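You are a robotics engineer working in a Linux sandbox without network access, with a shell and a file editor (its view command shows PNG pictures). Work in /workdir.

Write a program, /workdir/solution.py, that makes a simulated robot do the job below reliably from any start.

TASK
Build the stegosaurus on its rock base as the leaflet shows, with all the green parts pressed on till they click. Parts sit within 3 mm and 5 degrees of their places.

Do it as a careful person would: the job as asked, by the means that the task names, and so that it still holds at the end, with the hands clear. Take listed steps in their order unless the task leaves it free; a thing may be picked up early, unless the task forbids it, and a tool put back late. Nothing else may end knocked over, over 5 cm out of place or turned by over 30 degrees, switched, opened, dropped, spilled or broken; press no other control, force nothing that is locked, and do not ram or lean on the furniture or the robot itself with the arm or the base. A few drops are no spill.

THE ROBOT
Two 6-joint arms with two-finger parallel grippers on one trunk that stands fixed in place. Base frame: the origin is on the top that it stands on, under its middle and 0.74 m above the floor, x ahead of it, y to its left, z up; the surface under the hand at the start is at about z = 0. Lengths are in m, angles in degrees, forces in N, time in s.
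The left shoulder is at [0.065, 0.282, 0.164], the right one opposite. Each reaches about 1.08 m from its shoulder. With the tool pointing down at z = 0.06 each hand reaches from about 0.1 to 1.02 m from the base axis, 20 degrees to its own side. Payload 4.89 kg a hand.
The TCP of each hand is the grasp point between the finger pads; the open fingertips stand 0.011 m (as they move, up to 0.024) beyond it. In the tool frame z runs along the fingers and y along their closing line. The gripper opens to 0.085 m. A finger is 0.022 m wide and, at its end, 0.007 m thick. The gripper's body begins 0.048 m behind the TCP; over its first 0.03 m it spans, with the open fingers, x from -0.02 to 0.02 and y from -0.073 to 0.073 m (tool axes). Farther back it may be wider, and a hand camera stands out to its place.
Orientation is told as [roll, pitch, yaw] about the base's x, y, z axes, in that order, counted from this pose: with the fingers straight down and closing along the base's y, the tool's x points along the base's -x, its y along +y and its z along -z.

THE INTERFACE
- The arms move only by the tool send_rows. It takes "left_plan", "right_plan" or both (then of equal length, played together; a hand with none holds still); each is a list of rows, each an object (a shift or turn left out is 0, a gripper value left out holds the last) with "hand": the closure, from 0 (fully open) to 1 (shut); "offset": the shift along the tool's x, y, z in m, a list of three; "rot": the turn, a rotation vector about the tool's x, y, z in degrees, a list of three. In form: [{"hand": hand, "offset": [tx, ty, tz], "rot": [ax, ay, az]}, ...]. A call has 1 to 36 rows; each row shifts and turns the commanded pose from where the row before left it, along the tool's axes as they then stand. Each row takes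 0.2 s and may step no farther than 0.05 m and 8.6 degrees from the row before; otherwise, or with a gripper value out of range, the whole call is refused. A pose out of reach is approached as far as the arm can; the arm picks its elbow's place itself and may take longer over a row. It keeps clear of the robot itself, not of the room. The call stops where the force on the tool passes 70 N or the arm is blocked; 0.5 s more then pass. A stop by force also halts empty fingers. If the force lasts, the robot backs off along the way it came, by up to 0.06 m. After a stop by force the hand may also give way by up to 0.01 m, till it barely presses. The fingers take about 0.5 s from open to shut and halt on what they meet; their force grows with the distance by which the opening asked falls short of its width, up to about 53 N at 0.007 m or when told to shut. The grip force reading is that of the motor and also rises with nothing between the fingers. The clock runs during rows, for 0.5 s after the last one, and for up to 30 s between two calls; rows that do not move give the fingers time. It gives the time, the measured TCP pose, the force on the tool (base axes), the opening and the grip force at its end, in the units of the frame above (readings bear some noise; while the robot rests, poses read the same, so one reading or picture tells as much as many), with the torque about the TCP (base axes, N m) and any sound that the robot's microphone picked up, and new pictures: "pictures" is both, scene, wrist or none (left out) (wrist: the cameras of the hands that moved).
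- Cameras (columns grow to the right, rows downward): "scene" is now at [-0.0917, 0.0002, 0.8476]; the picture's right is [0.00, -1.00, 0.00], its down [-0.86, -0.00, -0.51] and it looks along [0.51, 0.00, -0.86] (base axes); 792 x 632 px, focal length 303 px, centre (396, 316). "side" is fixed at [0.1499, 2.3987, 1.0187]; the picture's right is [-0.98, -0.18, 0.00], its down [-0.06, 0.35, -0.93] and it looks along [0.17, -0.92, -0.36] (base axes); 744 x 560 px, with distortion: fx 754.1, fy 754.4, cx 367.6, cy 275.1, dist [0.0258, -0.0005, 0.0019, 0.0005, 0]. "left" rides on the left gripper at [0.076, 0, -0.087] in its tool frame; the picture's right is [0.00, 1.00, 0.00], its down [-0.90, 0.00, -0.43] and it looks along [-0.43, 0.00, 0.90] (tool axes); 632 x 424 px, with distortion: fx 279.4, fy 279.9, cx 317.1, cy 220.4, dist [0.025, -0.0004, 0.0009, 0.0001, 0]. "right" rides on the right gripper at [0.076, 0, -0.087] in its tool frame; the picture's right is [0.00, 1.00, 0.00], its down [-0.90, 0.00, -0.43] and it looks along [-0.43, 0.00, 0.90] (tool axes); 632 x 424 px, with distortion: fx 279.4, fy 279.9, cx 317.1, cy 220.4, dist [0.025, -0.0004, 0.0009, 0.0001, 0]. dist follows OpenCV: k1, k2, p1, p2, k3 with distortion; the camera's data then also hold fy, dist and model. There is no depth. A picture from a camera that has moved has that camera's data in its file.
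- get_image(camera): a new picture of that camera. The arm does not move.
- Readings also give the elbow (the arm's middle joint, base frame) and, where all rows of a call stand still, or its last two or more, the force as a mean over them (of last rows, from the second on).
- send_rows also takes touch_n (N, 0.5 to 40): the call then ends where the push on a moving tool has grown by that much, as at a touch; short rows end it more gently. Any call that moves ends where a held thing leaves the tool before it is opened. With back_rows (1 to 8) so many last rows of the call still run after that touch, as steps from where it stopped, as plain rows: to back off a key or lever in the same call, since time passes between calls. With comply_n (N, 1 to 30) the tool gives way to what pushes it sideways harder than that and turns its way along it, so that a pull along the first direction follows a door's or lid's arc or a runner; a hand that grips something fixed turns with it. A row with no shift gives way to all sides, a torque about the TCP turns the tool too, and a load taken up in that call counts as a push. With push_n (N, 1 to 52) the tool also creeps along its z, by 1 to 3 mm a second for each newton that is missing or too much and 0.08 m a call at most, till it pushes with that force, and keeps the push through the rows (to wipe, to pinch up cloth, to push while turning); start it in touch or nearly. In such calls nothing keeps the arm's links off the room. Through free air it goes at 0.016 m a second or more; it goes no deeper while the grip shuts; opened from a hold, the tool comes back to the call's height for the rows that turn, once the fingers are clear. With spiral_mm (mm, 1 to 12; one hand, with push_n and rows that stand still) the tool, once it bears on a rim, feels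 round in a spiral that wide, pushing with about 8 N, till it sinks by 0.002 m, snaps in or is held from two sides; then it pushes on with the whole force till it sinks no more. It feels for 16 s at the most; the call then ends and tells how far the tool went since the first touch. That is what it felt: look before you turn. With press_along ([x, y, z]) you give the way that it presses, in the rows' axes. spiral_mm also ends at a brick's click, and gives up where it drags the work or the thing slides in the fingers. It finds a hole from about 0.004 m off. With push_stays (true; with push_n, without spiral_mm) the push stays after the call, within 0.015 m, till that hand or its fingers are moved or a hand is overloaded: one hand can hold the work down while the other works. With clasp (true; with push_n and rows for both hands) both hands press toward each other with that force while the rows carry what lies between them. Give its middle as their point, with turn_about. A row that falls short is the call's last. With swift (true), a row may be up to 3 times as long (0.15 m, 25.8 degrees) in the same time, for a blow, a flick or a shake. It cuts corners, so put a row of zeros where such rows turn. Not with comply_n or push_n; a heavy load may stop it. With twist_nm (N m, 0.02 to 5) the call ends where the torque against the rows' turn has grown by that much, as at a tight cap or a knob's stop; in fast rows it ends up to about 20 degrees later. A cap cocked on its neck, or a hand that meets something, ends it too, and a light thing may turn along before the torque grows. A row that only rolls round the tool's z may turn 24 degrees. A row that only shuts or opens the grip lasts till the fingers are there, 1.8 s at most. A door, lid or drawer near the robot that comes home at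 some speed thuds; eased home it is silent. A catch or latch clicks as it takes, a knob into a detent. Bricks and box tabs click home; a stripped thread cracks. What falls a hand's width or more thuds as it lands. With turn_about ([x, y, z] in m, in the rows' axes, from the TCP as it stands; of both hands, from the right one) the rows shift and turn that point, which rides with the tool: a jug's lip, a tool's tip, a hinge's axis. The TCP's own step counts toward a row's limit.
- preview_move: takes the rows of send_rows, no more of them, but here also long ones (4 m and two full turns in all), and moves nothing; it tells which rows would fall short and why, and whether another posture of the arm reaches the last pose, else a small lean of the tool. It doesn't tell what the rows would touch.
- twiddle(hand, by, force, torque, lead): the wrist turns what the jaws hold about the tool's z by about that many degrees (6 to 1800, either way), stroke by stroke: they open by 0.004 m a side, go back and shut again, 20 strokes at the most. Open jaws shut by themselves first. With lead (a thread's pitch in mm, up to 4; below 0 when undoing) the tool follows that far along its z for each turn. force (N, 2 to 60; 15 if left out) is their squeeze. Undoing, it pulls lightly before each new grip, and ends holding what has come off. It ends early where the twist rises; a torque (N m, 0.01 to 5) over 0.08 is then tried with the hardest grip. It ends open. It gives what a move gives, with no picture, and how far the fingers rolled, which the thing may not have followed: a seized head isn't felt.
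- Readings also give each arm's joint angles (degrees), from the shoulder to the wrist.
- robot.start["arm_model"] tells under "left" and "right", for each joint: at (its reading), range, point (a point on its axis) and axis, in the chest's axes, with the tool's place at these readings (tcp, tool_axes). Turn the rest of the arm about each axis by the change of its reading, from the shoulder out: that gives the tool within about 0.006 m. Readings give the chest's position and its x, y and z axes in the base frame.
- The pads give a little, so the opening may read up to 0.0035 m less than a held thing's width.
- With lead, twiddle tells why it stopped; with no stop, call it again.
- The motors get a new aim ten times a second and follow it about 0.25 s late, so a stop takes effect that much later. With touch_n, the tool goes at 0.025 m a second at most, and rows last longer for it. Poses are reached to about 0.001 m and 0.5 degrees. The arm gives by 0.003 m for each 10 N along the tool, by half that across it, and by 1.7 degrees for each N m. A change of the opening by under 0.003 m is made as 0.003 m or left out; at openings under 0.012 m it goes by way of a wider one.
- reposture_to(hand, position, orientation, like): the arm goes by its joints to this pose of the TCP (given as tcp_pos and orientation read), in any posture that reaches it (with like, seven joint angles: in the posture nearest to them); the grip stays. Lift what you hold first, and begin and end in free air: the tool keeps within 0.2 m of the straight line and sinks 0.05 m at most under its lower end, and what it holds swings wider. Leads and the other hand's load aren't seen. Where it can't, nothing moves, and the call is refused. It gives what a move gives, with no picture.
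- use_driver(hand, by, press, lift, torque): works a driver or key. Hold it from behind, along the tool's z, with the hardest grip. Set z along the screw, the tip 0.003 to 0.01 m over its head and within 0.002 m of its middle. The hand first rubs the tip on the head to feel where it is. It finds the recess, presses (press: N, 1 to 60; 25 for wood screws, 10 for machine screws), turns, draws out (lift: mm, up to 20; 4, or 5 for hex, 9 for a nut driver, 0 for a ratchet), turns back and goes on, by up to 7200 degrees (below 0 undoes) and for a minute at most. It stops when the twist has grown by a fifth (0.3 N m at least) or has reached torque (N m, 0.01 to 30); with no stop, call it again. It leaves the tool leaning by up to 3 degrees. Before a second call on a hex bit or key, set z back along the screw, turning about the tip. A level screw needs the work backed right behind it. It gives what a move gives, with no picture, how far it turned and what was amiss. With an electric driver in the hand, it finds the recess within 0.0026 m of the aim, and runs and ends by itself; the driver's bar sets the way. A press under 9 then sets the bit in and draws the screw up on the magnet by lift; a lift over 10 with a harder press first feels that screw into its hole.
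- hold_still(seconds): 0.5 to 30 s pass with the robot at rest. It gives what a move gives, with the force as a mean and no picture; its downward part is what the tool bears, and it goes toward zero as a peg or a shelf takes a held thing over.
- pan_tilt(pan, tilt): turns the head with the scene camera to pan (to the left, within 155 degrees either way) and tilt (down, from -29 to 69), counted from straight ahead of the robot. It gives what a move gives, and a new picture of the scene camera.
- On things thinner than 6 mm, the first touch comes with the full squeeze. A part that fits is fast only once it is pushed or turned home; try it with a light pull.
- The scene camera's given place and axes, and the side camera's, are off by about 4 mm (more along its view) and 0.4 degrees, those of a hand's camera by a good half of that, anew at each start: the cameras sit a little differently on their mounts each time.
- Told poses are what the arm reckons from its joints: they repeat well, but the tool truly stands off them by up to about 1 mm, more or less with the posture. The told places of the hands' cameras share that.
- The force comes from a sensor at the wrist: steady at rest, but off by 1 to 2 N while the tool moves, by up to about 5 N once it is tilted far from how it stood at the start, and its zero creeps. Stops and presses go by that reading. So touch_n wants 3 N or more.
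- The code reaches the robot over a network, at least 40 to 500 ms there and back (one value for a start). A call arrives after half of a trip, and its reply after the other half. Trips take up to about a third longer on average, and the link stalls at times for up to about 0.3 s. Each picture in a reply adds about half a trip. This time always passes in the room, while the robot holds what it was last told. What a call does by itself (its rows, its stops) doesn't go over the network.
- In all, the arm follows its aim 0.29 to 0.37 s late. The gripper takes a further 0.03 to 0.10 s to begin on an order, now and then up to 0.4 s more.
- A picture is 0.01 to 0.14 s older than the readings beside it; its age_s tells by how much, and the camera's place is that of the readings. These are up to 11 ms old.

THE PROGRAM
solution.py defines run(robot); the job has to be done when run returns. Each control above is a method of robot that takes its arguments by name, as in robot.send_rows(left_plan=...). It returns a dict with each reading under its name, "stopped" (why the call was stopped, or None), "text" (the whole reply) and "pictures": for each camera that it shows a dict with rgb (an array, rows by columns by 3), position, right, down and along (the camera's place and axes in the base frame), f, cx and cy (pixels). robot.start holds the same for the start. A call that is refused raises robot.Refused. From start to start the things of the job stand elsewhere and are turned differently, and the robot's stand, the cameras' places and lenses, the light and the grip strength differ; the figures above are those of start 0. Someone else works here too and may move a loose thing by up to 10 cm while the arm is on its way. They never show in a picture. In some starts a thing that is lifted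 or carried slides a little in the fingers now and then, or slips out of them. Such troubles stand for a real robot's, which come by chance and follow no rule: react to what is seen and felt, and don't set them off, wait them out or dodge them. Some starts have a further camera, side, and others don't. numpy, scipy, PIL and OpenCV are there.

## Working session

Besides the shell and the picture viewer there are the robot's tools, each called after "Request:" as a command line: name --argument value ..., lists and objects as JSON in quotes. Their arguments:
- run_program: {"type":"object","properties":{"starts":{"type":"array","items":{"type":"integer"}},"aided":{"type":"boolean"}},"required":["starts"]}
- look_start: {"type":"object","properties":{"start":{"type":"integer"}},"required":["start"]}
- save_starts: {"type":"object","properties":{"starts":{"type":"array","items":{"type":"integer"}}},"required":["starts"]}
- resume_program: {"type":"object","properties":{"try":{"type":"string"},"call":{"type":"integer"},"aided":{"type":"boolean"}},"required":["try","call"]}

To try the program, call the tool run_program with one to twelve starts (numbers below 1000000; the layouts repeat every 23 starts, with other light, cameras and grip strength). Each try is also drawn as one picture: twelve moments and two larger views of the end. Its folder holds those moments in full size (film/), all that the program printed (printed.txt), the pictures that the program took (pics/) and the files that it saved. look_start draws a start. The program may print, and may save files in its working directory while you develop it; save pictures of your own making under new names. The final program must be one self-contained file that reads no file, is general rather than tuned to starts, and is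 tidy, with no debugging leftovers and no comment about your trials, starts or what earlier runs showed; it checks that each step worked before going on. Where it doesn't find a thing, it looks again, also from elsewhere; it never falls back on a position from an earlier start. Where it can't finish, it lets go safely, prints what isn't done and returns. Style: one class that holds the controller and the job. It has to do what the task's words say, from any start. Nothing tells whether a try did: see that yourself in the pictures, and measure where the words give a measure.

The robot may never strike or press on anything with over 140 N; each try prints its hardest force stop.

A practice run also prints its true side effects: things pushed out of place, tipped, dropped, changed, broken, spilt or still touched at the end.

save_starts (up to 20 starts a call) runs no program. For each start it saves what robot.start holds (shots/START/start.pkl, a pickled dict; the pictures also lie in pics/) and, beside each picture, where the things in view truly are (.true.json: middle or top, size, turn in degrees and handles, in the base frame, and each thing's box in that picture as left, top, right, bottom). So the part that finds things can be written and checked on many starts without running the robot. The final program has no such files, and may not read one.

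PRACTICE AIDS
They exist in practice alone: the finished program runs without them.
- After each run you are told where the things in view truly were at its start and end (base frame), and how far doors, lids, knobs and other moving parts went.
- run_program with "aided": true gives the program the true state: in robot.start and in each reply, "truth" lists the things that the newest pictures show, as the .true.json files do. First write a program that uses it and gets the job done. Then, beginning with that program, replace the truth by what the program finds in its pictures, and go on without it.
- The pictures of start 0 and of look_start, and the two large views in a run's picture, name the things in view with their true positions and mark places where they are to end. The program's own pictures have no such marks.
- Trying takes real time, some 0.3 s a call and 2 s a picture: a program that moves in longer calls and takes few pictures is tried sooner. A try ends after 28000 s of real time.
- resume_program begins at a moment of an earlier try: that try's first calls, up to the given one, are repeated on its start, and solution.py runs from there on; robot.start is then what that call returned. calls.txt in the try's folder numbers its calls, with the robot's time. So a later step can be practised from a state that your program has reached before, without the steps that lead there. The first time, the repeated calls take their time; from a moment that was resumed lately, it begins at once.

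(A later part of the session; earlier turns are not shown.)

```bash
cd /workdir; sed -n 1,520p dev/core.py
```

```text
"""Builds the stegosaurus kit on its rock base. Lengths are in mm and angles in degrees."""
import re
from functools import lru_cache
from itertools import chain, islice, product
from types import SimpleNamespace as Record

import cv2
import numpy as np
from numpy.linalg import inv, norm
from scipy.spatial import ConvexHull
from scipy.spatial.transform import Rotation


# ---------------------------------------------------------------- frames

def frame(x=0.0, y=0.0, z=0.0, roll=0.0, pitch=0.0, yaw=0.0):
    pose = np.eye(4)
    pose[:3, :3] = Rotation.from_euler("xyz", [roll, pitch, yaw], degrees=True).as_matrix()
    pose[:3, 3] = x, y, z
    return pose


def unframe(pose):
    return np.r_[pose[:3, 3], Rotation.from_matrix(pose[:3, :3]).as_euler("xyz", degrees=True)]


def apply(pose, points):
    return np.asarray(points, float) @ pose[:3, :3].T + pose[:3, 3]


def unit(vectors):
    return vectors / (norm(vectors, axis=-1, keepdims=True) + 1e-12)


def wrap(angle, period=360):
    return (angle + period / 2) % period - period / 2


def upright(pose):
    x, y, z, _, _, yaw = unframe(pose)
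    return frame(x, y, z, yaw=yaw)


def on_table(pose):
    return frame(z=-pose[2, 3]) @ upright(pose)


DOWN = np.diag([-1.0, 1.0, -1.0, 1.0])  # the tool's axes at orientation zero


# ---------------------------------------------------------------- the kit

def mirrored(*points):
    """The points (x, half width, z) on both sides of the middle plane."""
    return np.array([(x, side * y, z) for x, y, z in points for side in (1, -1)], float)


def block(x, y, length, width, low, high):
    return mirrored(*[(end * length / 2, width / 2, z) for end in (1, -1) for z in (low, high)]) + (x, y, 0)


def slot(x, y, length, width, z, slope=0.0):
    return np.array([(x + a * length / 2, y + b * width / 2, z + a * slope * length / 2)
                     for a, b in ((1, 1), (1, -1), (-1, -1), (-1, 1))])


def level(outline, z):
    return np.c_[outline, np.full(len(outline), z)]


def faces(solids):
    """The bounding planes of convex solids, padded to one array."""
    sets = [np.unique(ConvexHull(solid).equations.round(6), axis=0) for solid in solids]
    most = max(map(len, sets))
    return np.array([np.vstack([planes] + [planes[:1]] * (most - len(planes))) for planes in sets])


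def outside(planes, points):
    """How far the nearest of the points lies outside convex solids."""
    return (np.tensordot(points, planes[..., :3], (1, 2)) + planes[..., 3]).max(2).min()


def shape(solids, slots=(), colour=None, **facts):
    """A thing made of convex solids, with sample points along its edges and round its slots."""
    corners = np.vstack(solids)
    edges = [(a, b, True) for rim in slots for a, b in zip(rim, np.roll(rim, 1, axis=0))]
    for solid in solids:
        hull = ConvexHull(solid)
        for face, (triangle, neighbours) in enumerate(zip(hull.simplices, hull.neighbors)):
            for k, other in enumerate(neighbours):
                if other > face and hull.equations[face, :3] @ hull.equations[other, :3] < 0.9995:
                    edges.append((solid[triangle[k - 1]], solid[triangle[k - 2]], False))
    samples = {}
    for a, b, is_rim in edges:
        length = norm(b - a)
        count = int(max(1, (length - 1.6) / (0.9 + length / 60)))
        margin = min(0.8 / length, 0.4)
        for t in margin + (1 - 2 * margin) * (np.arange(count) + 0.5) / count:
            point = a + t * (b - a)
            samples[tuple(point.round(2))] = (*point, *unit(b - a), is_rim)
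    samples = np.array(list(samples.values()))
    middle = (corners.min(0) + corners.max(0)) / 2
    return Record(solids=solids, corners=corners, planes=faces(solids), points=samples[:, :3],
                  along=samples[:, 3:6], rim=samples[:, 6] > 0, middle=middle, colour=colour,
                  radius=norm(corners - middle, axis=1).max(), **facts)


def gap_between(one, pose, other, other_pose):
    """The gap between two shapes; below zero where they meet."""
    into = inv(pose) @ other_pose
    return min(outside(one.planes, apply(into, np.vstack([other.corners, other.points[::5]]))),
               outside(other.planes, apply(inv(into), np.vstack([one.corners, one.points[::5]]))))


def leg(*sections):
    rings = [mirrored(*[(end * x, y, z) for end in (1, -1) for x, y in ((a, b / 2), (0.55 * a, b))])
             for a, b, z in sections]
    circle = np.array([(np.cos(a), np.sin(a)) for a in np.radians(np.arange(0, 360, 30))])
    pin = np.vstack([level(3.1 * circle, 35.9), level(3.1 * circle, 42), level(2.1 * circle, 43)])
    return shape([np.vstack(pair) for pair in zip(rings, rings[1:])] + [pin], colour="green", period=180,
                 grip=Record(x=0, tip=21, turn=90, width=2 * sections[3][0]))


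def plate(colour, tab, half, waist, height):
    blade = mirrored(*[(end * x, y, z) for end in (1, -1)
                       for x, y, z in ((tab, 2.5, 10.4), (half, 2.5, waist), (1.5, 1.5, height))])
    return shape([blade, block(0, 0, 2 * tab, 5, 0, 10.41)], colour=colour, period=180,
                 grip=Record(x=0, tip=14, turn=180, width=5))


def spike():
    prong = np.array([(side * x, y, z) for side in (1, -1) for x, y, z in (
        (2.5, -2, 10), (2.5, 4, 10), (2.5, 4.7, 20.7), (2.5, 10.7, 20.7), (1, 15, 36.4), (1, 17, 36.4))])
    return shape([block(0, 0, 5, 8, 0, 10.01), prong, prong * (1, -1, 1)], colour="ivory", period=180,
                 grip=Record(x=0, tip=13, turn=90, width=5))


BOARD = frame(roll=-30.5)  # the leaflet leans back on its stand
ROCK = np.array([(-97.8, 27.9), (-46.6, 54), (65.1, 52.2), (104.2, 23.3),
                 (100.5, -32.5), (55.8, -57.7), (-79.1, -55.9), (-102.5, -18.7)])
KIT = {
    "base": shape(
        [np.vstack([level(ROCK, 14), level(1.08 * ROCK, 6), level(1.08 * ROCK, 0)])]
        + [block(x, side * y, length, 6, 13, 20) for x, y, length in ((-45, 13.5, 8), (45, 19, 14))
           for side in (1, -1)],
        [slot(0, -46, 44.5, 5.5, 14)], outline=level(ROCK, 14), period=360),
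    "rack": shape([block(0, 0, 271.5, 100, 0, 10.5)], outline=slot(0, 0, 271.5, 100, 10.5), period=180),
    "leaflet": shape([apply(BOARD, block(0, 1.5, 420, 3, 0, 297))],
                     outline=apply(BOARD, [(-210, 0, 0), (210, 0, 0), (210, 0, 297), (-210, 0, 297)]), period=360),
    "thin leg": leg((11, 8.5, 0), (11, 8.5, 10), (9, 7.5, 16), (11, 8.5, 29), (9, 8.5, 36)),
    "thick leg": leg((13, 10, 0), (13, 10, 10), (11, 9, 16), (17, 10, 29), (15, 10, 36)),
    "belly": shape(
        [mirrored((-86, 15, 24), (-50, 22, 24), (0, 27, 24), (50, 24, 24), (86, 16, 24), (-86, 14, 15),
                  (86, 16, 15), (-52, 25.5, 11), (55, 29, 12), (-66, 12, 0), (-53, 22, 0), (54, 27.7, 0),
                  (68, 15, 0))]
        + [block(x, 0, length, 12, 23, 30) for x, length in ((-71, 8), (0, 30), (71, 14))],
        colour="cream", period=360, grip=Record(x=0, tip=8, turn=0, width=56)),
    "back": shape(
        [mirrored(*[(end * x, y, z) for end in (1, -1) for x, y, z in (
            (55, 20, 0), (55, 18, 12), (55, 7, 27), (20, 26, 0), (22, 24, 17), (18, 7, 37))])],
        [slot(-38, 0, 13.5, 5.5, 31.6, 0.27), slot(0, 0, 16.5, 5.5, 37), slot(38, 0, 13.5, 5.5, 31.6, -0.27)],
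        colour="green", period=180, grip=Record(x=0, tip=3, turn=0, width=51)),
    "neck": shape(
        [mirrored((14.5, 19, 0), (14.5, 18, 12), (14.5, 7, 27), (-62, 11, 0), (-62, 11, 10), (-62, 6, 17)),
         block(-72.4, 0, 22.8, 18, 0, 4.7), block(-73, 0, 6, 9, 4, 11)],
        [slot(-40, 0, 8.5, 5.5, 19.9, 0.13), slot(-12, 0, 10.5, 5.5, 23.5, 0.13)],
        colour="green", period=360, grip=Record(x=-9, tip=3, turn=0, width=35)),
    "tail": shape(
        [mirrored((-14.5, 19, 0), (-14.5, 18, 12), (-14.5, 7, 27), (112.2, 9.8, 0), (112.2, 9.9, 7),
                  (112.2, 6.8, 15.5), (142, 3, 0), (142, 3, 4), (142, 2, 7))],
        [slot(x, 0, length, width, 25.7 - 0.091 * x, -0.091)
         for x, length, width in ((16, 10.5, 5.5), (46, 8.5, 5.5), (76, 5.5, 8.5), (104, 5.5, 8.5))],
        colour="green", period=360, grip=Record(x=9, tip=3, turn=180, width=35)),
    "head": shape(
        [mirrored((-34, 5, 0), (-37, 4, 5), (-32, 4, 11), (-12, 12, 0), (-11, 12.2, 12), (-12, 6, 20),
                  (9.5, 11, 0), (9.5, 11, 12), (6, 6, 20))],
        colour="green", period=360, grip=Record(x=-5, tip=3, turn=0, width=24)),
    "red plate": plate("red", 8, 18, 26.4, 48.4),
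    "orange plate": plate("orange", 6.5, 15, 23.4, 41.4),
    "yellow plate": plate("yellow", 5, 12, 20.4, 34.4),
    "pink plate": plate("pink", 4, 9.5, 18.3, 29.3),
    "spike": spike(),
    "plaque": shape([block(0, 0, 44, 5, 0, 8.31), block(0, 0, 52, 5, 8.3, 24.2)], colour="black", period=180,
                    grip=Record(x=0, tip=11, turn=0, width=5)),
}
RACK_SLOTS = [frame(x, y, 4.4) for x in (-100, -50, 0, 50, 100) for y in (30, -30)]

# Hue (the angle of log red/green and log blue/green), its tolerance, and the least strength.
COLOURS = {"green": (-138, 25, 0.2), "cream": (-75, 15, 0.13), "red": (2, 10, 0.3),
           "orange": (-36, 18, 0.3), "yellow": (-78, 15, 0.35), "pink": (24, 12, 0.18)}


# ---------------------------------------------------------------- the hand

SIDE = {"left": 1, "right": -1}
OTHER = {"left": "right", "right": "left"}
STROKE = 85.0


def reach(opening):
    """How far the fingertips stand beyond the TCP."""
    return np.interp(opening, [0, 8, 17, 34, 42, 51, 68, 85], [24, 24.3, 24.1, 23.3, 22, 20.7, 16.8, 10.8])


CAMERA = block(70, 0, 60, 60, -120, -68)


def gripper(opening):
    """Convex solids that enclose the gripper, in the tool's frame."""
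    tip, pad = reach(opening), opening / 2
    out, back = (np.interp(opening, [0, 50, 85], places) for places in ([55.5, 61.5, 62.1], [-64, -76.3, -87.8]))
    finger = [block(0, pad + 3.7, 23.6, 8.5, tip - 39, tip + 0.8),
              np.vstack([block(0, pad + 7, 16, 4, tip - 9, tip - 8), block(0, pad + 18, 20, 28, tip - 50, tip - 46)]),
              np.vstack([block(0, pad + 12, 30, 28, tip - 56, tip - 38), block(0, 22, 42, 40, -90, -70),
                         block(0, pad + 28, 30, 16, tip - 62, tip - 48), block(0, out, 26, 15, back - 7, back + 7)])]
    return finger + [solid * (1, -1, 1) for solid in finger] + [block(0, 0, 80, 80, -140, -62)]


@lru_cache(maxsize=None)
def hand_shape(opening):
    return shape(gripper(opening) + [CAMERA])


WRIST = shape(gripper(40) + [CAMERA, block(0, 0, 124, 124, -300, -140)])
WRIST_CENTRE = (0, 0, -242)  # where the last two joints' axes meet
WRIST_OFFSET = 134  # how far that point stands beside the arm's plane


def arm_spheres(start, hand, goal):
    """Spheres (x, y, z, radius) that cover an arm with its tool at a pose."""
    model, chest = start["arm_model"][hand], 1000 * np.array(start["chest position"])
    joints = [(1000 * np.array(point) + chest, np.array(axis))
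              for point, axis in zip(model["point"], model["axis"]) if any(axis)]
    rest = frame(*1000 * np.array(model["tcp"]) + chest)
    rest[:3, :3] = np.transpose(model["tool_axes"])
    angles = np.zeros(len(joints))
    for _ in range(40):
        link, points, axes = np.eye(4), [], []
        for (point, axis), angle in zip(joints, angles):
            points.append(apply(link, point))
            axes.append(link[:3, :3] @ axis)
            turn = np.eye(4)
            turn[:3, :3] = Rotation.from_rotvec(axis * angle).as_matrix()
            link = link @ frame(*point) @ turn @ frame(*-point)
        tool, points, axes = link @ rest, np.array(points), np.array(axes)
        error = np.r_[(goal - tool)[:3, 3], 300 * Rotation.from_matrix((goal @ inv(tool))[:3, :3]).as_rotvec()]
        if norm(error) < 1:
            break
        jacobian = np.c_[np.cross(axes, tool[:3, 3] - points), 300 * axes]
        change = np.linalg.solve(jacobian @ jacobian.T + 100 * np.eye(len(joints)), jacobian @ error)
        angles += change * min(1, 0.4 / abs(change).max())
    elbow = points[2] + axes[1] * ((points[1] - points[2]) @ axes[1])
    links = [(points[0], points[1], 62), (points[1], elbow, 58), (points[2], points[3], 45),
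             (points[3], points[4], 62), (points[4], points[5], 55), (points[5], apply(tool, (0, 0, -60)), 45),
             (apply(tool, (0, 0, -95)), apply(tool, (70, 0, -95)), 38)]
    return np.vstack([np.linspace([*a, radius], [*b, radius], 15) for a, b, radius in links])


def wrist_turn(start, hand, pose):
    """How far the last joint is turned with the tool at a pose, counted the way of the tool's yaw."""
    shoulder = 1000 * np.add(start["arm_model"][hand]["point"][0], start["chest position"])
    x, y, _ = apply(pose, WRIST_CENTRE) - shoulder
    pan = np.arctan2(y, x) + SIDE[hand] * np.arcsin(WRIST_OFFSET / max(np.hypot(x, y), WRIST_OFFSET))
    along, across, _ = np.cross((-np.sin(pan), np.cos(pan), 0), pose[:3, 2]) @ pose[:3, :3]
    return np.degrees(np.arctan2(across, along))


def head_grip(lean):
    """The tool's pose, relative to the head, for holding the model by it."""
    return frame(-5, 0, 7, pitch=-lean) @ frame(z=16) @ DOWN


def leaflet_gap(pose, spheres):
    local = apply(inv(pose @ BOARD), spheres[:, :3])
    return (norm(local - local.clip([-210, 0, 0], [210, 3, 297]), axis=1) - spheres[:, 3]).min()


# ---------------------------------------------------------------- pictures

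def camera_pose(picture):
    left, _, right = np.linalg.svd(np.c_[picture["right"], picture["down"], picture["along"]])
    pose = np.eye(4)
    pose[:3, :3], pose[:3, 3] = left @ right, 1000 * np.asarray(picture["position"])
    return pose


def project(view, points):
    """Pixels of points in the camera's frame."""
    x, y = points[..., 0] / points[..., 2], points[..., 1] / points[..., 2]
    k1, k2, p1, p2 = view.dist[:4]
    r = np.minimum(x * x + y * y, 4)
    gain = 1 + k1 * r + k2 * r * r
    bent = np.stack([x * gain + 2 * p1 * x * y + p2 * (r + 2 * x * x),
                     y * gain + 2 * p2 * x * y + p1 * (r + 2 * y * y)], -1)
    return bent * view.focal + view.centre


def pixels(view, points):
    return project(view, apply(inv(view.camera), points))


def point_at(view, pixel, z):
    """The point at height z that a pixel shows."""
    ray = np.r_[(pixel - view.centre) / view.focal, 1]
    for _ in range(4):
        ray[:2] += (pixel - project(view, ray)) / view.focal
    ray, eye = view.camera[:3, :3] @ ray, view.camera[:3, 3]
    return eye + ray * (z - eye[2]) / ray[2]


def sample(image, where):
    return cv2.remap(image, where.astype(np.float32), None, cv2.INTER_CUBIC)


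def cast(planes, eye, rays):
    """The distance along each ray to the nearest solid, and the normal of the face that it meets."""
    slant = np.tensordot(rays, planes[..., :3], (1, 2))
    t = -(planes[..., :3] @ eye + planes[..., 3]) / np.where(abs(slant) < 1e-12, 1e-12, slant)
    entries = np.where(slant < 0, t, -np.inf)
    enter, leave = entries.max(2), np.where(slant >= 0, t, np.inf).min(2)
    enter = np.where((enter < leave) & (enter > 0), enter, np.inf)
    each, solid = np.arange(len(rays)), enter.argmin(1)
    return enter[each, solid], planes[solid, entries[each, solid].argmax(1), :3]


def visible_edges(view, kind, pose, blockers):
    """Which of a thing's edge samples show as clean edges in a view, and which of those are outlines."""
    model = KIT[kind]
    local = apply(inv(view.camera) @ pose, model.points)
    at = project(view, local)
    size = np.array(view.image.shape[1::-1])
    index = np.flatnonzero((local[:, 2] > 20) & (at > 8).all(1) & (at < size - 8).all(1))
    eye = apply(inv(pose), view.camera[:3, 3])
    rays, distance = unit(model.points[index] - eye), norm(model.points[index] - eye, axis=1)
    across = np.cross(rays, model.along[index])
    good, across = norm(across, axis=1) > 0.3, unit(across)
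    (depth_a, normal_a), (depth_b, normal_b) = (cast(model.planes, eye, rays + s * 2e-4 * across) for s in (1, -1))
    near, far = np.minimum(depth_a, depth_b), np.maximum(depth_a, depth_b)
    outline = np.isinf(far)
    good &= abs(near - distance) < np.where(outline, 1.5, 0.5)
    good &= (far > near + 1) | ((normal_a * normal_b).sum(1) < 0.95) | model.rim[index]
    for side, depth, normal in ((1, depth_a, normal_a), (-1, depth_b, normal_b)):
        depth_beside, normal_beside = cast(model.planes, eye, rays + side * 0.007 * across)
        good &= (np.isinf(depth) == np.isinf(depth_beside)) & (outline | ((normal * normal_beside).sum(1) > 0.8))
    for planes, place in blockers:
        into = inv(place) @ pose
        for side in (1, -1):
            beside = (rays[good] + side * 0.008 * across[good]) @ into[:3, :3].T
            good[good] = cast(planes, apply(into, eye), beside)[0] > distance[good] - 1
    return index[good], (outline | model.rim[index])[good]


def find_edges(view, at, along, radius):
    """The colour edge across each expected one: its place, its normal and a weight."""
    normal = along @ [[0, 1], [-1, 0]]
    steps = np.arange(-radius - 1, radius + 1.01, 0.25)
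    line = at[:, None] + normal[:, None] * steps[:, None]
    profile = sum(sample(view.image, line + k * along[:, None]) for k in (-1, 0, 1)) / 3
    slope, steps = norm(profile[:, 4:] - profile[:, :-4], axis=2), steps[2:-2]
    peak = (slope[:, 1:-1] >= slope[:, :-2]) & (slope[:, 1:-1] > slope[:, 2:])
    merit = peak * np.sqrt(slope[:, 1:-1]) * np.exp(-(steps[1:-1] / radius) ** 2)
    best, each = merit.argmax(1) + 1, np.arange(len(at))
    before, top, after = (slope[each, best + k] for k in (-1, 0, 1))
    offset = steps[best] + np.clip(0.125 * (before - after) / np.minimum(before - 2 * top + after, -1e-6), -0.2, 0.2)
    return at + normal * offset[:, None], normal, np.clip((top - 2.5) / 12, 0, 1) * (merit.max(1) > 0)


def colour_mask(view, colour):
    red, green, blue = np.moveaxis(np.log(view.image / view.grey + 0.1), 2, 0)
    strength = np.hypot(red - green, blue - green)
    if colour == "ivory":
        around = cv2.morphologyEx(green, cv2.MORPH_OPEN, np.ones((19, 19), np.uint8))
        warm = (cv2.blur(red - green, (3, 3)) > 0.008) & (cv2.blur(red - blue, (3, 3)) > 0.014)
        mask = warm & (strength < 0.16) & (green > around + 0.1) & (green > 0.05)
    elif colour == "black":
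        mask = (strength < 0.16) & (green < -0.62)
    else:
        hue, tolerance, least = COLOURS[colour]
        mask = (abs(wrap(np.degrees(np.arctan2(blue - green, red - green)) - hue)) < tolerance) & (strength > least)
    return mask.astype(np.uint8)


def silhouette(view, solids, pose, corner=(0, 0), size=None):
    mask = np.zeros(size or view.image.shape[:2], np.uint8)
    for solid in solids:
        outline = cv2.convexHull(((pixels(view, apply(pose, solid)) - corner) * 16).astype(np.int32))
        cv2.fillConvexPoly(mask, outline, 255, cv2.LINE_8, 4)
    return mask > 0


def match_blob(view, blob, corner, kind):
    """The pose of a standing part whose silhouette covers a blob best, and their overlap."""
    model = KIT[kind]
    centre = np.argwhere(blob).mean(0)[::-1] + corner
    aim = point_at(view, centre, model.middle[2])

    def attempt(yaw):
        pose = frame(*aim, yaw=yaw) @ frame(*-model.middle)
        drawn = silhouette(view, model.solids, pose, corner, blob.shape)
        if drawn.any():
            seen = point_at(view, np.argwhere(drawn).mean(0)[::-1] + corner, model.middle[2])
            pose[:2, 3] += (aim - seen)[:2]
            drawn = silhouette(view, model.solids, pose, corner, blob.shape)
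        return (drawn & blob).sum() / (drawn | blob).sum(), yaw, pose, drawn.sum()

    if not 0.5 < attempt(0)[3] / blob.sum() < 2.2:
        return None, 0.0
    coarse = max((attempt(yaw) for yaw in range(0, model.period, 12)), key=lambda result: result[0])
    best = max((attempt(coarse[1] + turn) for turn in range(-8, 9, 2)), key=lambda result: result[0])
    return best[2], best[0]


def standing_parts(view):
    """(kind, pose, overlap) of the green parts and the belly that a view shows standing on the table."""
    found = []
    for colour in ("green", "cream"):
        mask = cv2.morphologyEx(colour_mask(view, colour), cv2.MORPH_OPEN, np.ones((3, 3), np.uint8))
        for contour in cv2.findContours(mask, cv2.RETR_EXTERNAL, cv2.CHAIN_APPROX_NONE)[0]:
            x, y, width, height = cv2.boundingRect(contour)
            if cv2.contourArea(contour) < 40 or min(x, y) < 2 or x + width > mask.shape[1] - 2:
                continue
            margin = max(width, height) // 2
            corner = np.array([x - margin, y - margin])
            blob = np.zeros((height + 2 * margin, width + 2 * margin), np.uint8)
            blob = cv2.drawContours(blob, [contour - corner], 0, 1, -1) > 0
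            matches = [(kind, *match_blob(view, blob, corner, kind))
                       for kind in KIT if KIT[kind].colour == colour]
            best = max(matches, key=lambda match: match[2])
            if best[2] > 0.68:
                found.append(best)
    return found


def find_outline(views, kind, xs, ys, yaws):
    """The pose on a grid at which a large thing's outline lies best on the pictures' edges."""
    outline = KIT[kind].outline
    spans = [(a, b, int(norm(b - a) / 30) + 3) for a, b in zip(outline, np.roll(outline, 1, axis=0))]
    points = np.array([a + (b - a) * (k + 0.5) / count for a, b, count in spans for k in range(count)])
    along = np.array([unit(b - a) for a, b, count in spans for _ in range(count)])
    grid = np.stack(np.meshgrid(xs, ys, [0]), -1).reshape(-1, 1, 3)
    scores = np.zeros((len(yaws), len(grid)))
    for view in views:
        image = np.log(cv2.GaussianBlur(view.image, (0, 0), 1.0) + 15)
        field = (((cv2.Sobel(image, -1, 1, 0) + 1j * cv2.Sobel(image, -1, 0, 1)) / 8) ** 2).mean(2)
        field = field / (abs(field) + 0.012 ** 2)
        field = np.dstack([field.real, field.imag]).astype(np.float32)
        for score, yaw in zip(scores, yaws):
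            turn = frame(yaw=yaw)
            spots = grid + apply(turn, points)
            at = pixels(view, spots)
            heading = -(unit(pixels(view, spots + apply(turn, along)) - at) @ [1, 1j]) ** 2
            seen = sample(field, at)
            score += (seen[..., 0] * heading.real + seen[..., 1] * heading.imag).mean(1)
    turn, spot = np.unravel_index(scores.argmax(), scores.shape)
    return frame(*grid[spot, 0], yaw=yaws[turn])


def from_table(kind):
    """Whether a kind of part is laid out on the table, not in the rack."""
    return KIT[kind].colour in ("green", "cream")


def middle(thing):
    return apply(thing.pose, KIT[thing.kind].middle)


def over(part):
    """The shift from a standing part's grasp to where the fingertips are clear above it."""
    return frame(z=KIT[part.kind].corners[:, 2].max() - KIT[part.kind].grip.tip + 10)


def way_down(tool, opening, things):
    """The least gap between some things and a hand that comes straight down to a pose."""
    points = np.vstack([apply(thing.pose, KIT[thing.kind].points) for thing in things])
    return min(outside(hand_shape(opening).planes, apply(inv(frame(z=z) @ tool), points)) for z in (0, 25, 50, 75))


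def count_near(tool, others, distance):
    """How many of some other poses of the tool put the fingertips at about the same place."""
    return sum(norm((tool - other)[:3, 2:] @ (30, 1)) < distance for other in others)


def range_to(thing, eye, target):
    """How far from the eye the line of sight to a target meets a thing."""
    eye, target = apply(inv(thing.pose), [eye, target])
    return cast(KIT[thing.kind].planes, eye, unit(target - eye)[None])[0][0]


def in_line(thing, eye, target):
    """Whether the line of sight to a target meets a thing."""
    return np.isfinite(range_to(thing, eye, target))


# ---------------------------------------------------------------- parts that lie anyhow

def meeting_point(blobs):
    """Where the lines of sight to some blobs come closest, and by how much they miss that point."""
    eyes = np.array([blob.view.camera[:3, 3] for blob in blobs])
    rays = unit(np.array([blob.spot for blob in blobs]) - eyes)
    across = np.eye(3) - rays[:, :, None] * rays[:, None]
    point = np.linalg.solve(across.sum(0), (across @ eyes[..., None]).sum(0))[:, 0]
    return point, norm(across @ (point - eyes)[..., None], axis=1).max()


def groupings(per_view, spot, radius):
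    """Sets of blobs, at most one from each view, that may show one thing near a spot; the likeliest first."""
    options = []
    for chosen in product(*[[None, *blobs] for blobs in per_view]):
        blobs = list(filter(None, chosen))
        if len(blobs) > 1:
            point, miss = meeting_point(blobs)
            distance = norm((point - spot)[:2])
            size = np.mean([blob.size * norm(point - blob.view.camera[:3, 3]) for blob in blobs]) / radius
            if miss < 4 + 0.3 * radius and -0.5 * radius < point[2] < 140 and distance < 90 and size > 0.2:
                options.append((distance + 4 * miss - 30 * len(blobs) - 40 * min(size, 0.8), blobs))
    return [blobs for _, blobs in sorted(options, key=lambda option: option[0])]


def tangent_planes(blob):
    """Planes through the camera that touch a blob from all sides."""
```

```bash
cd /workdir; sed -n 520,1000p dev/core.py
```

```text
    """Planes through the camera that touch a blob from all sides."""
    eye = blob.view.camera[:3, 3]
    rays = unit(np.array([point_at(blob.view, pixel, 0) for pixel in blob.contour]) - eye)
    axis = unit(rays.mean(0))
    ways = Rotation.from_rotvec(np.radians(np.arange(0, 360, 20))[:, None] * axis).apply(
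        unit(np.cross(axis, (0, 1, 0))))
    normals = unit(ways - ((rays / (rays @ axis)[:, None]) @ ways.T).max(0)[:, None] * axis)
    return np.c_[normals, normals @ eye]


def covered(part, blob):
    """The share of a blob that a part's silhouette covers."""
    inside = cv2.fillPoly(np.zeros(blob.view.image.shape[:2], np.uint8), [blob.contour.astype(np.int32)], 1) > 0
    return silhouette(blob.view, KIT[part.kind].solids, part.pose)[inside].mean()


def poses_between(corners, planes):
    """Some unlike poses in which a shape touches all the planes best."""
    corners = corners[ConvexHull(corners).vertices]

    def rank(turns):
        room = planes[:, 3] - (planes[:, :3] @ turns.as_matrix() @ corners.T).max(2)
        shifts = room @ np.linalg.pinv(planes[:, :3]).T
        order = abs(room - shifts @ planes[:, :3].T).mean(1).argsort()
        return turns[order], shifts[order]

    chance = np.random.default_rng(0)
    turns = rank(Rotation.from_quat(chance.normal(size=(6000, 4))))[0]
    jitter = Rotation.from_rotvec(chance.normal(0, 0.08, (300, 3)))
    poses = []
    for _ in range(16):
        near, shifts = rank(jitter * turns[0])
        poses.append(frame(*shifts[0], *near[0].as_euler("xyz", degrees=True)))
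        turns = turns[(turns * turns[0].inv()).magnitude() > 0.45]
    return poses


def rested(kind, pose):
    """The nearest pose in which a part rests on one of its faces, on the table, the rack or the base."""
    model = KIT[kind]
    sides, centre = ConvexHull(model.corners).equations, model.points.mean(0)
    feet = centre - sides[:, :3] * (sides[:, :3] @ centre + sides[:, 3])[:, None]
    normals = sides[(feet @ sides[:, :3].T + sides[:, 3]).max(1) < 1e-6, :3] @ pose[:3, :3].T
    lowest = normals[normals[:, 2].argmin()]
    turn = np.eye(4)
    turn[:3, :3] = Rotation.from_rotvec(unit(np.cross(lowest, (0, 0, -1))) * np.arccos(min(-lowest[2], 1))).as_matrix()
    pivot = frame(*apply(pose, centre))
    pose = pivot @ turn @ inv(pivot) @ pose
    height = apply(pose, model.corners)[:, 2].min()
    return frame(z=min((0, 10.5, 14), key=lambda floor: abs(floor - height)) - height) @ pose


def pinches(part):
    """(merit, tool pose, width) for the ways to pinch a part between opposite faces."""
    model, far = KIT[part.kind], 1e5
    floor = max(apply(part.pose, model.corners)[:, 2].min(), 0)
    pitch = max(1, model.radius / 30)
    span = np.arange(-model.radius, model.radius, pitch)
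    grid = np.stack(np.meshgrid(span, [0], span), -1).reshape(-1, 3)
    normals = model.planes[..., :3].reshape(-1, 3)
    normals = np.unique((normals * np.sign(normals @ (1, 0.3, 0.07))[:, None]).round(3), axis=0) @ part.pose[:3, :3].T
    for normal in unit(normals[abs(normals[:, 2]) < 0.7]):
        across = unit(np.cross(normal, (0, 0, -1)))
        axes = frame(*middle(part))
        axes[:3, :3] = np.c_[across, normal, np.cross(across, normal)]
        into = inv(part.pose) @ axes
        front, back = (far - cast(model.planes, apply(into, eye), unit(grid - eye) @ into[:3, :3].T)[0]
                       for eye in ((0, far, 0), (0, -far, 0)))
        solid = np.isfinite(front + back)
        cells, front, back = grid[solid], front[solid], back[solid]
        thickness = front + back
        for lean in (0, 20, -20, 45, -45):
            leaning = axes @ frame(pitch=lean)
            x, _, z = apply(frame(pitch=-lean), cells).T
            for shift in np.arange(x.min() - 7, x.max() + 7, 2 * pitch) if leaning[2, 2] < -0.65 else ():
                aside = abs(x - shift)
                between = aside < 12
                for depth in pinch_depths(leaning, shift, z[between], front[between], back[between], floor):
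                    padded = between & (z < depth + 1)
                    high, low = front[padded].max(), back[padded].max()
                    touched = (aside < 10) & (z < depth - 0.5) & (thickness > high + low - 0.6)
                    area = touched.sum() * pitch ** 2
                    wedge = thickness[(aside < 18) & (z < depth + 7)].max() - thickness[padded].max()
                    if area >= 4 and wedge < 2.2 and high + low < 72:
                        merit = min(area, 40) / 10 - abs(cells[touched, 0].mean()) / 15 - 10 * (1 + leaning[2, 2])
                        tool = leaning @ frame(shift, (high - low) / 2, depth - reach(high + low))
                        for flip in (0, 180):
                            yield merit - wedge, tool @ frame(yaw=flip), round(high + low)


def pinch_depths(axes, shift, z, front, back, floor):
    """How far along their axis the fingertips may go past a part: down to the floor, and less."""
    half = (front.max() + back.max()) / 2 + 12
    tips = apply(axes, block(shift, (front.max() - back.max()) / 2, 22, 2 * half, 0, 0))
    deepest = min((tips[:, 2].min() - floor - 1) / -axes[2, 2], z.min() + 30)
    return [depth for depth in deepest - np.array([0, 5, 12]) if depth > z.min() + 2]


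def can_stand(tool, width):
    """Whether a part can be stood on the table with the tool at this pose relative to it."""
    return tool[2, 2] < -0.64 and apply(tool, hand_shape(width + 8).corners)[:, 2].min() > -1


# ---------------------------------------------------------------- the job

def step(name, kind, hand, parent, x, y, z, depth, aid=None):
    return Record(name=name, kind=kind, hand=hand, parent=parent, seat=frame(x, y, z), depth=depth, aid=aid)


# The leaflet's steps: what goes where on what, how deep it sinks in, and how the other hand keeps the
# model from tipping meanwhile (by pressing on its back with so many newtons, or by holding its head).
STEPS = [
    step("plaque", "plaque", "left", "base", 0, -46, 6, 8),
    step("first front leg", "thin leg", "right", "base", -45, -13.5, 14, 6),
    step("second front leg", "thin leg", "right", "base", -45, 13.5, 14, 6),
    step("first hind leg", "thick leg", "right", "base", 45, -19, 14, 6),
    step("second hind leg", "thick leg", "right", "base", 45, 19, 14, 6),
    step("belly", "belly", "right", "base", 0, 0, 50, 7),
    step("back", "back", "right", "belly", 0, 0, 24, 6),
    step("neck", "neck", "right", "belly", -71, 0, 24, 6, 25),
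    step("tail", "tail", "left", "belly", 71, 0, 24, 6, 25),
    step("head", "head", "right", "neck", -73, 0, 5, 6, 50),
    step("front orange plate", "orange plate", "left", "back", -38, 0, 23, 10, "head"),
    step("red plate", "red plate", "left", "back", 0, 0, 27, 10, "head"),
    step("hind orange plate", "orange plate", "left", "back", 38, 0, 23, 10, "head"),
    step("pink neck plate", "pink plate", "left", "neck", -40, 0, 10, 10, "head"),
    step("yellow neck plate", "yellow plate", "left", "neck", -12, 0, 14, 10, "head"),
    step("yellow tail plate", "yellow plate", "left", "tail", 16, 0, 14, 10, "head"),
    step("pink tail plate", "pink plate", "left", "tail", 46, 0, 11.5, 10, "head"),
    step("inner spike", "spike", "left", "tail", 76, 0, 9, 10, "head"),
    step("outer spike", "spike", "left", "tail", 104, 0, 6.5, 10, "head"),
]
HAND = {each.kind: each.hand for each in STEPS}
PLACES = {"base": np.eye(4)}  # the pose of each part on the base
for each in STEPS:
    PLACES[each.name] = PLACES[each.parent] @ each.seat
HIGH = 320.0  # the height of the TCP for looking over the table and for waiting
# How far ahead, how far to its own side and how far turned a hand looks over the table.
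LOOKOUTS = ((460, 240, 0), (440, 240, 50), (570, 300, 0), (420, 380, 0), (560, 120, 0), (600, 440, 0))
WAITING = ((400, 470), (490, 470), (500, 330), (440, 300), (470, 240))
AREAS = {"base": ((360, 660), (-230, 150)), "rack": ((380, 680), (80, 480))}
NEARLY_HOME = 2.8  # the height over its seat up to which a part is surely in it
SEEN = 0.5  # the share of a thing's edges that must be found where its pose puts them

# How far a pose may be off, along and about the axes of the table or the tool, before it is fitted to pictures.
ON_TABLE = (5, 5, 0.5, 0.2, 0.2, 8)
ON_MODEL = (1.5, 1.5, 0.8, 0.3, 0.3, 1.5)
IN_HAND = (1.5, 1.5, 0.5, 1.5, 1.5, 2)
SLID = (4, 1, 4, 2, 8, 3)
ROUGH = (6, 6, 4, 0.4, 0.4, 8)
RESTING = (5, 5, 0.1, 0.1, 0.1, 12)
OFFERED = (2, 2, 2, 4, 4, 4)
ANYHOW = (4, 4, 4, 12, 12, 12)
MOUNT = (3, 3, 3, 0.4, 0.4, 0.4)


class Builder:
    """The controller of both arms, and the job. A step that goes wrong raises RuntimeError."""

    def __init__(self, robot):
        self.robot = robot
        self.start = self.reply = robot.start
        self.mount = {hand: inv(self.tool(hand)) @ camera_pose(robot.start["pictures"][hand]) for hand in SIDE}
        self.mount_error = {hand: np.eye(4) for hand in SIDE}
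        self.tint = {}
        self.loose = []
        self.built = {}
        self.rack = None
        self.stray = None
        self.tried = []
        self.missed = []
        self.aside = []
        self.leaflet = Record(kind="leaflet", pose=None, home=None)
        self.held = {hand: None for hand in SIDE}
        self.aid = {hand: None for hand in SIDE}
        self.clicked = False
        self.silent = []

    def things(self):
        return [*self.loose, *self.aside, *self.built.values(), *([self.rack] if self.rack else [])]

    def planned(self, steps):
        """The parts of some steps, where they will stand on the model."""
        return [Record(kind=each.kind, pose=self.built["base"].pose @ PLACES[each.name]) for each in steps]

    def forget(self, part):
        for things in (self.loose, self.aside):
            things[:] = [thing for thing in things if thing is not part]

    def make_stray(self, part):
        """Notes a part as the one that has to be found afresh and stood up before it is taken."""
        self.forget(part)
        self.stray = part

    def lose(self, hand):
        """Notes that the hand's part is now astray, somewhere below the hand."""
        self.stray, self.held[hand] = self.held[hand], None
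        self.stray.pose = self.tool(hand) @ self.stray.pose

    # ------------------------------------------------------------ moving

    def tool(self, hand):
        return frame(*1000 * np.array(self.reply[hand + "_tcp_pos"]), *self.reply[hand + "_orientation"]) @ DOWN

    def opening(self, hand):
        return 1000 * self.reply[hand + "_opening"]

    def send(self, hand, rows, **options):
        """Plays rows; returns whether they were ended by the touch or the fit that they felt for."""
        for first in range(0, len(rows), 36):
            chunk = {k: v for k, v in options.items() if k != "pictures" or first + 36 >= len(rows)}
            self.reply = self.robot.send_rows(**{hand + "_plan": rows[first:first + 36]}, **chunk)
            self.clicked |= "snap" in self.reply["text"]
            part = self.held[hand]
            if part is not None and ("left the tool" in self.reply["text"] or self.opening(hand) < 1.5):
                self.lose(hand)
                self.grip(hand, part.width + 9)
                raise RuntimeError(f"the {part.kind} slipped out of the fingers")
            if "out of reach" in self.reply["text"]:
                raise RuntimeError(f"the {hand} hand fell short")
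            reason = self.reply["stopped"]
            if reason and ("touch_n" in options or "spiral_mm" in options):
                return True
            if reason:
                if "blocked" in reason:
                    self.back_off(hand, rows[:first + int(re.search(r"\d+", reason)[0])])
                raise RuntimeError(reason)
        return False

    def back_off(self, hand, played):
        """Takes back the last of the rows that were played."""
        rows = [{key: [-value for value in row[key]] for key in row if key != "hand"} for row in played[:-3:-1]]
        self.reply = self.robot.send_rows(**{hand + "_plan": rows})

    def way(self, hand, goals, stride, swing):
        """Poses along straight lines through the goals, turning the way that the wrist allows."""
        here, poses = unframe(self.tool(hand) @ DOWN), [self.tool(hand)]
        for goal in goals:
            turn = wrist_turn(self.start, hand, goal) - wrist_turn(self.start, hand, poses[-1])
            there = unframe(goal @ DOWN)
            there[5] = here[5] + turn + wrap(there[5] - here[5] - turn)
            way = there - here
            if abs(way).max() > 0.01:
                count = int(max(norm(way[:3]) / stride, abs(way[3:]).sum() / swing)) + 1
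                poses += [frame(*here + way * k / count) @ DOWN for k in range(1, count + 1)]
                here = there
        return poses

    def rows(self, hand, goals, stride=45.0, swing=8.4):
        poses = self.way(hand, goals, stride, swing)
        changes = [inv(before) @ after for before, after in zip(poses, poses[1:])]
        return [{"offset": (change[:3, 3] / 1000).tolist(),
                 "rot": Rotation.from_matrix(change[:3, :3]).as_rotvec(degrees=True).tolist()} for change in changes]

    def reaches(self, hand, *goals):
        reply = self.robot.preview_move(**{hand + "_plan": self.rows(hand, goals, 150, 35) or [{}]})
        return "short" not in reply["text"]

    def move(self, hand, *goals, opening=None, stride=45.0, still=0, **options):
        if len(goals) > 1 and not self.reaches(hand, *goals):
            raise RuntimeError(f"a place is out of the {hand} hand's reach")
        rows = self.rows(hand, goals, stride) + [{} for _ in range(still)] or [{}]
        if opening is not None:
            rows[0]["hand"] = float(np.clip(1 - opening / STROKE, 0, 1))
        return self.send(hand, rows, **options)

    def grip(self, hand, opening):
        self.move(hand, opening=opening, still=2)

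    def rise(self, hand, height, **options):
        self.move(hand, frame(z=height) @ self.tool(hand), stride=12, **options)

    def push(self, hand, force, seconds, **options):
        """Presses straight down, however the tool leans."""
        down = (-self.tool(hand)[2, :3]).tolist()
        return self.send(hand, [{} for _ in range(round(5 * seconds))], push_n=force, press_along=down, **options)

    def flying_height(self, hand, *poses):
        """The least height of the TCP at which the hand and its load clear what stands along a path."""
        load = self.held[hand]
        hanging = np.array([(0, 60, 25), (0, -60, 25)]) if load is None else apply(load.pose, KIT[load.kind].corners)
        below = max(-(hanging @ pose[2, :3]).min() for pose in poses)
        path = np.vstack([np.linspace(a[:2, 3], b[:2, 3], 12) for a, b in zip(poses, poses[1:])])
        top = 56.0
        for thing in self.things():
            points = apply(thing.pose, KIT[thing.kind].points[::4])
            near = norm(points[:, None, :2] - path, axis=2).min(1) < max(60, norm(hanging[:, :2], axis=1).max() + 25)
            top = points[near, 2].max(initial=top)
        return top + below + 15

    def route(self, hand, goal):
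        """The way to a pose: up, round the leaflet, over all else that stands, and down."""
        here = self.tool(hand)
        front = apply(self.leaflet.pose, KIT["leaflet"].corners)[:, 0].max() + 70
        path = [here, goal]
        if norm((goal - here)[:2, 3]) > 90:
            path[1:1] = [frame(max(0, front - pose[0, 3])) @ pose for pose in path]
        height = self.flying_height(hand, *path)
        heights = np.maximum(height, [here[2, 3]] * (len(path) // 2) + [goal[2, 3]] * (len(path) // 2))
        return [frame(z=z - pose[2, 3]) @ pose for z, pose in zip(heights, path)] + [goal]

    def clearance(self, tool, opening, *ignored):
        """The gap between the hand and the things around it, on its way down to a pose."""
        things = [thing for thing in self.things() + [self.leaflet] if all(thing is not other for other in ignored)]
        return way_down(tool, opening, things)

    def room(self, hand, pose):
        """The gap between an arm and the leaflet with the tool at a pose."""
        return leaflet_gap(self.leaflet.pose, arm_spheres(self.start, hand, pose))

    def can_go(self, hand, goal, *then):
        """Whether the hand can go to a pose, and on to some more, with its arm clear of the leaflet."""
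        path = self.route(hand, goal) + list(then)
        margin = min(8, self.room(hand, self.tool(hand)) - 2)
        return (all(self.room(hand, pose) > margin for pose in self.way(hand, path, 80, 35)[::-1])
                and self.reaches(hand, *path))

    def park(self, hand, wide=False, slid_to=None):
        """Has the hand wait at its own side, clear of the leaflet; wide, so that the other may cross the middle."""
        if self.held[hand]:
            goal = frame(z=25) @ self.free_place(hand, 180 + SIDE[hand] * self.built["base"].pose[1, 3])
        else:
            stands = [pose for pose in (self.leaflet.pose, slid_to) if pose is not None]
            spots = [frame(x, SIDE[hand] * y, HIGH) @ DOWN for x, y in WAITING if wide or y < 400]
            goal = max(spots, key=lambda spot: min(
                20, *(leaflet_gap(stand, arm_spheres(self.start, hand, spot)) for stand in stands)))
        if norm((goal - self.tool(hand))[:3, 3]) > 10:
            self.move(hand, *self.route(hand, goal))

    # ------------------------------------------------------------ seeing

    def view_of(self, name):
        picture = self.reply["pictures"][name]
        image = cv2.GaussianBlur(picture["rgb"].astype(np.float32), (0, 0), 0.6)
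        if name not in self.tint:
            self.tint[name] = np.median(((image + 4) / (image[..., 1:2] + 4)).reshape(-1, 3), axis=0)
        view = Record(hand=name, image=image, grey=self.tint[name] * np.median(image[:260, :, 1] + 4),
                      camera=camera_pose(picture), focal=np.array([picture["f"], picture.get("fy", picture["f"])]),
                      centre=np.array([picture["cx"], picture["cy"]]) - 0.5,
                      dist=picture.get("dist", np.zeros(5)))
        if name in SIDE:
            view.tool = self.tool(name)
            view.told = view.tool @ self.mount[name]
            view.camera = view.told @ self.mount_error[name]
            view.gripper = faces(gripper(self.opening(name)))
        return view

    def look(self, hand, *goals, opening=None):
        self.move(hand, *goals, opening=opening, still=2, pictures="wrist")
        return self.view_of(hand)

    def surveys(self, hand, first=0):
        """Views over the table, one from each lookout that the leaflet leaves free."""
        for index, (x, y, yaw) in enumerate(LOOKOUTS[first:], first):
            goal = frame(x, SIDE[hand] * y, HIGH, pitch=15, yaw=SIDE[hand] * yaw) @ DOWN
            if index == 0 or self.room(hand, goal) > 12:
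                yield self.look(hand, *self.route(hand, goal), opening=None if self.held[hand] else STROKE)

    def blockers(self, view, thing, pose):
        """What may hide a thing from a view."""
        found = [(view.gripper, view.tool)]
        load = self.held[view.hand]
        if load is not None and load is not thing:
            found.append((KIT[load.kind].planes, view.tool @ load.pose))
        eye, target = view.camera[:3, 3], apply(pose, KIT[thing.kind].middle)
        sight = eye + (target - eye) * np.linspace(0, 1, 12)[:, None]
        for other in self.things():
            model = KIT[other.kind]
            if other is not thing and norm(sight - middle(other), axis=1).min() < model.radius + KIT[thing.kind].radius:
                found.append((model.planes, other.pose))
        return found

    def fit(self, thing, views, spread, radii=(5, 3, 2), calibrate=False):
        """Moves a thing's pose onto the edges in the views; returns the share of its edges that were found."""
        model, hand = KIT[thing.kind], views[0].hand
        carriers = [view.tool if thing is self.held[hand] else np.eye(4) for view in views]
        axes = np.eye(12)
        axes[:6, :6] = np.kron(np.eye(2), thing.pose[:3, :3])
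        trust = axes.T @ np.diag(1 / np.r_[spread, MOUNT if calibrate else np.full(6, 1e-4)] ** 2) @ axes
        prior = thing.pose, np.eye(4) if calibrate else self.mount_error[hand]
        for radius in radii:
            matches = []
            for view, carrier in zip(views, carriers):
                view.camera = view.told @ self.mount_error[hand]
                pose = carrier @ thing.pose
                index, outline = visible_edges(view, thing.kind, pose, self.blockers(view, thing, pose))
                if len(index):
                    points = model.points[index]
                    at = pixels(view, apply(pose, points))
                    along = unit(pixels(view, apply(pose, points + 0.1 * model.along[index])) - at)
                    worth = np.where(outline, 1.0, 0.3)
                    matches.append((view, carrier, points, worth, *find_edges(view, at, along, radius)))
            if not matches:
                return 0.0
            for _ in range(3):
                matrix = trust
                pull = trust @ np.r_[unframe(inv(prior[0]) @ thing.pose),
                                     unframe(inv(prior[1]) @ self.mount_error[hand])]
                found = expected = 0.0
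                for view, carrier, points, worth, edges, normals, weights in matches:
                    to_camera = inv(view.told @ self.mount_error[hand]) @ carrier @ thing.pose
                    local = apply(to_camera, points)
                    miss = ((project(view, local) - edges) * normals).sum(1)
                    slope = view.focal * normals / local[:, 2:]
                    slope = np.c_[slope, -(slope * local[:, :2]).sum(1) / local[:, 2]]
                    own = slope @ to_camera[:3, :3]
                    jacobian = np.c_[own, np.radians(np.cross(points, own)),
                                     -slope, -np.radians(np.cross(local, slope))]
                    weight = worth * weights / (1 + (miss / (0.2 * radius)) ** 2) / 0.6 ** 2
                    matrix = matrix + jacobian.T @ (jacobian * weight[:, None])
                    pull = pull + jacobian.T @ (weight * miss)
                    found += (worth * np.exp(-(miss / 0.8) ** 2) * (weights > 0.15)).sum()
                    expected += worth.sum()
                change = -np.linalg.solve(matrix, pull)
                thing.pose = thing.pose @ frame(*change[:6])
                if calibrate:
                    self.mount_error[hand] = self.mount_error[hand] @ frame(*change[6:])
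        return found / max(expected, 10)

    def agreement(self, thing, view):
        """The share of a thing's edges that a view shows at about its pose."""
        pose = thing.pose
        share = self.fit(thing, [view], (0.3, 0.3, 0.3, 0.2, 0.2, 0.3), (2,))
        thing.pose = pose
        return share

    def fit_best(self, thing, views, spread, guesses, radii=(8, 4, 2), enough=1.0):
        """As fit, from each of some first guesses in turn until one is good enough."""
        results = []
        for thing.pose in guesses:
            results.append((self.fit(thing, views, spread, radii), thing.pose))
            if results[-1][0] > enough:
                break
        share, thing.pose = max(results, key=lambda result: result[0])
        return share

    def search(self, thing, views, spread):
        """As fit, for a thing that may stand some way off."""
        guesses = [thing.pose @ frame(x, y) for x, y in product((0, 5, -5), repeat=2)]
        return self.fit_best(thing, views, spread, guesses, enough=0.66)

    def fit_either_way(self, thing, views, spread):
        """As fit, for a thing that looks much the same from both ends."""
        turned = thing.pose @ frame(2 * KIT[thing.kind].middle[0], yaw=180)
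        return self.fit_best(thing, views, spread, (thing.pose, turned), (5, 3, 2))

    def fit_in_slot(self, part, views):
        """As fit, for a part that stands in a slot, where it may be wedged askew."""
        share, straight = self.fit(part, views, ON_MODEL, (3, 2)), part.pose
        if share < 0.8:
            guesses = [straight @ frame(pitch=pitch) for pitch in (12, -12)]
            gain = self.fit_best(part, views, ANYHOW, guesses, (5, 3, 2)) - share
            if gain < (0.1 if part.pose[2, 2] < 0.994 else 0.2):
                part.pose = straight

    def fit_leg(self, leg, views):
        """As fit, for a leg whose kind and turn are not known yet."""
        x, y = leg.pose[:2, 3]
        results = []
        for leg.kind in ("thin leg", "thick leg"):
            for yaw in range(0, 180, 20):
                leg.pose = frame(x, y, yaw=yaw)
                results.append((self.fit(leg, views, (2, 2, 0.3, 0.2, 0.2, 8), (4, 2)), leg.kind, leg.pose))
        share, leg.kind, leg.pose = max(results, key=lambda result: result[0])
        return share

    def take_stock(self, view):
        """Notes the loose parts that a view shows standing on the table."""
        eye = view.camera[:3, 3]
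        for kind, pose, _ in standing_parts(view):
            part = Record(kind=kind, pose=pose)
            if any(in_line(thing, eye, middle(part)) for thing in (self.leaflet, *self.built.values())):
                continue
            known = [thing for thing in self.loose if norm(middle(thing) - middle(part)) < 22]
            part.range = norm(middle(part) - eye)
            if any(thing.range < part.range and norm(middle(thing) - middle(part)) < 6 for thing in known):
                continue
            for thing in known:
                self.forget(thing)
            part.share = self.fit_leg(part, [view]) if "leg" in kind else self.fit_either_way(part, [view], ON_TABLE)
            self.loose += [part] if part.share > 0.35 else known
```

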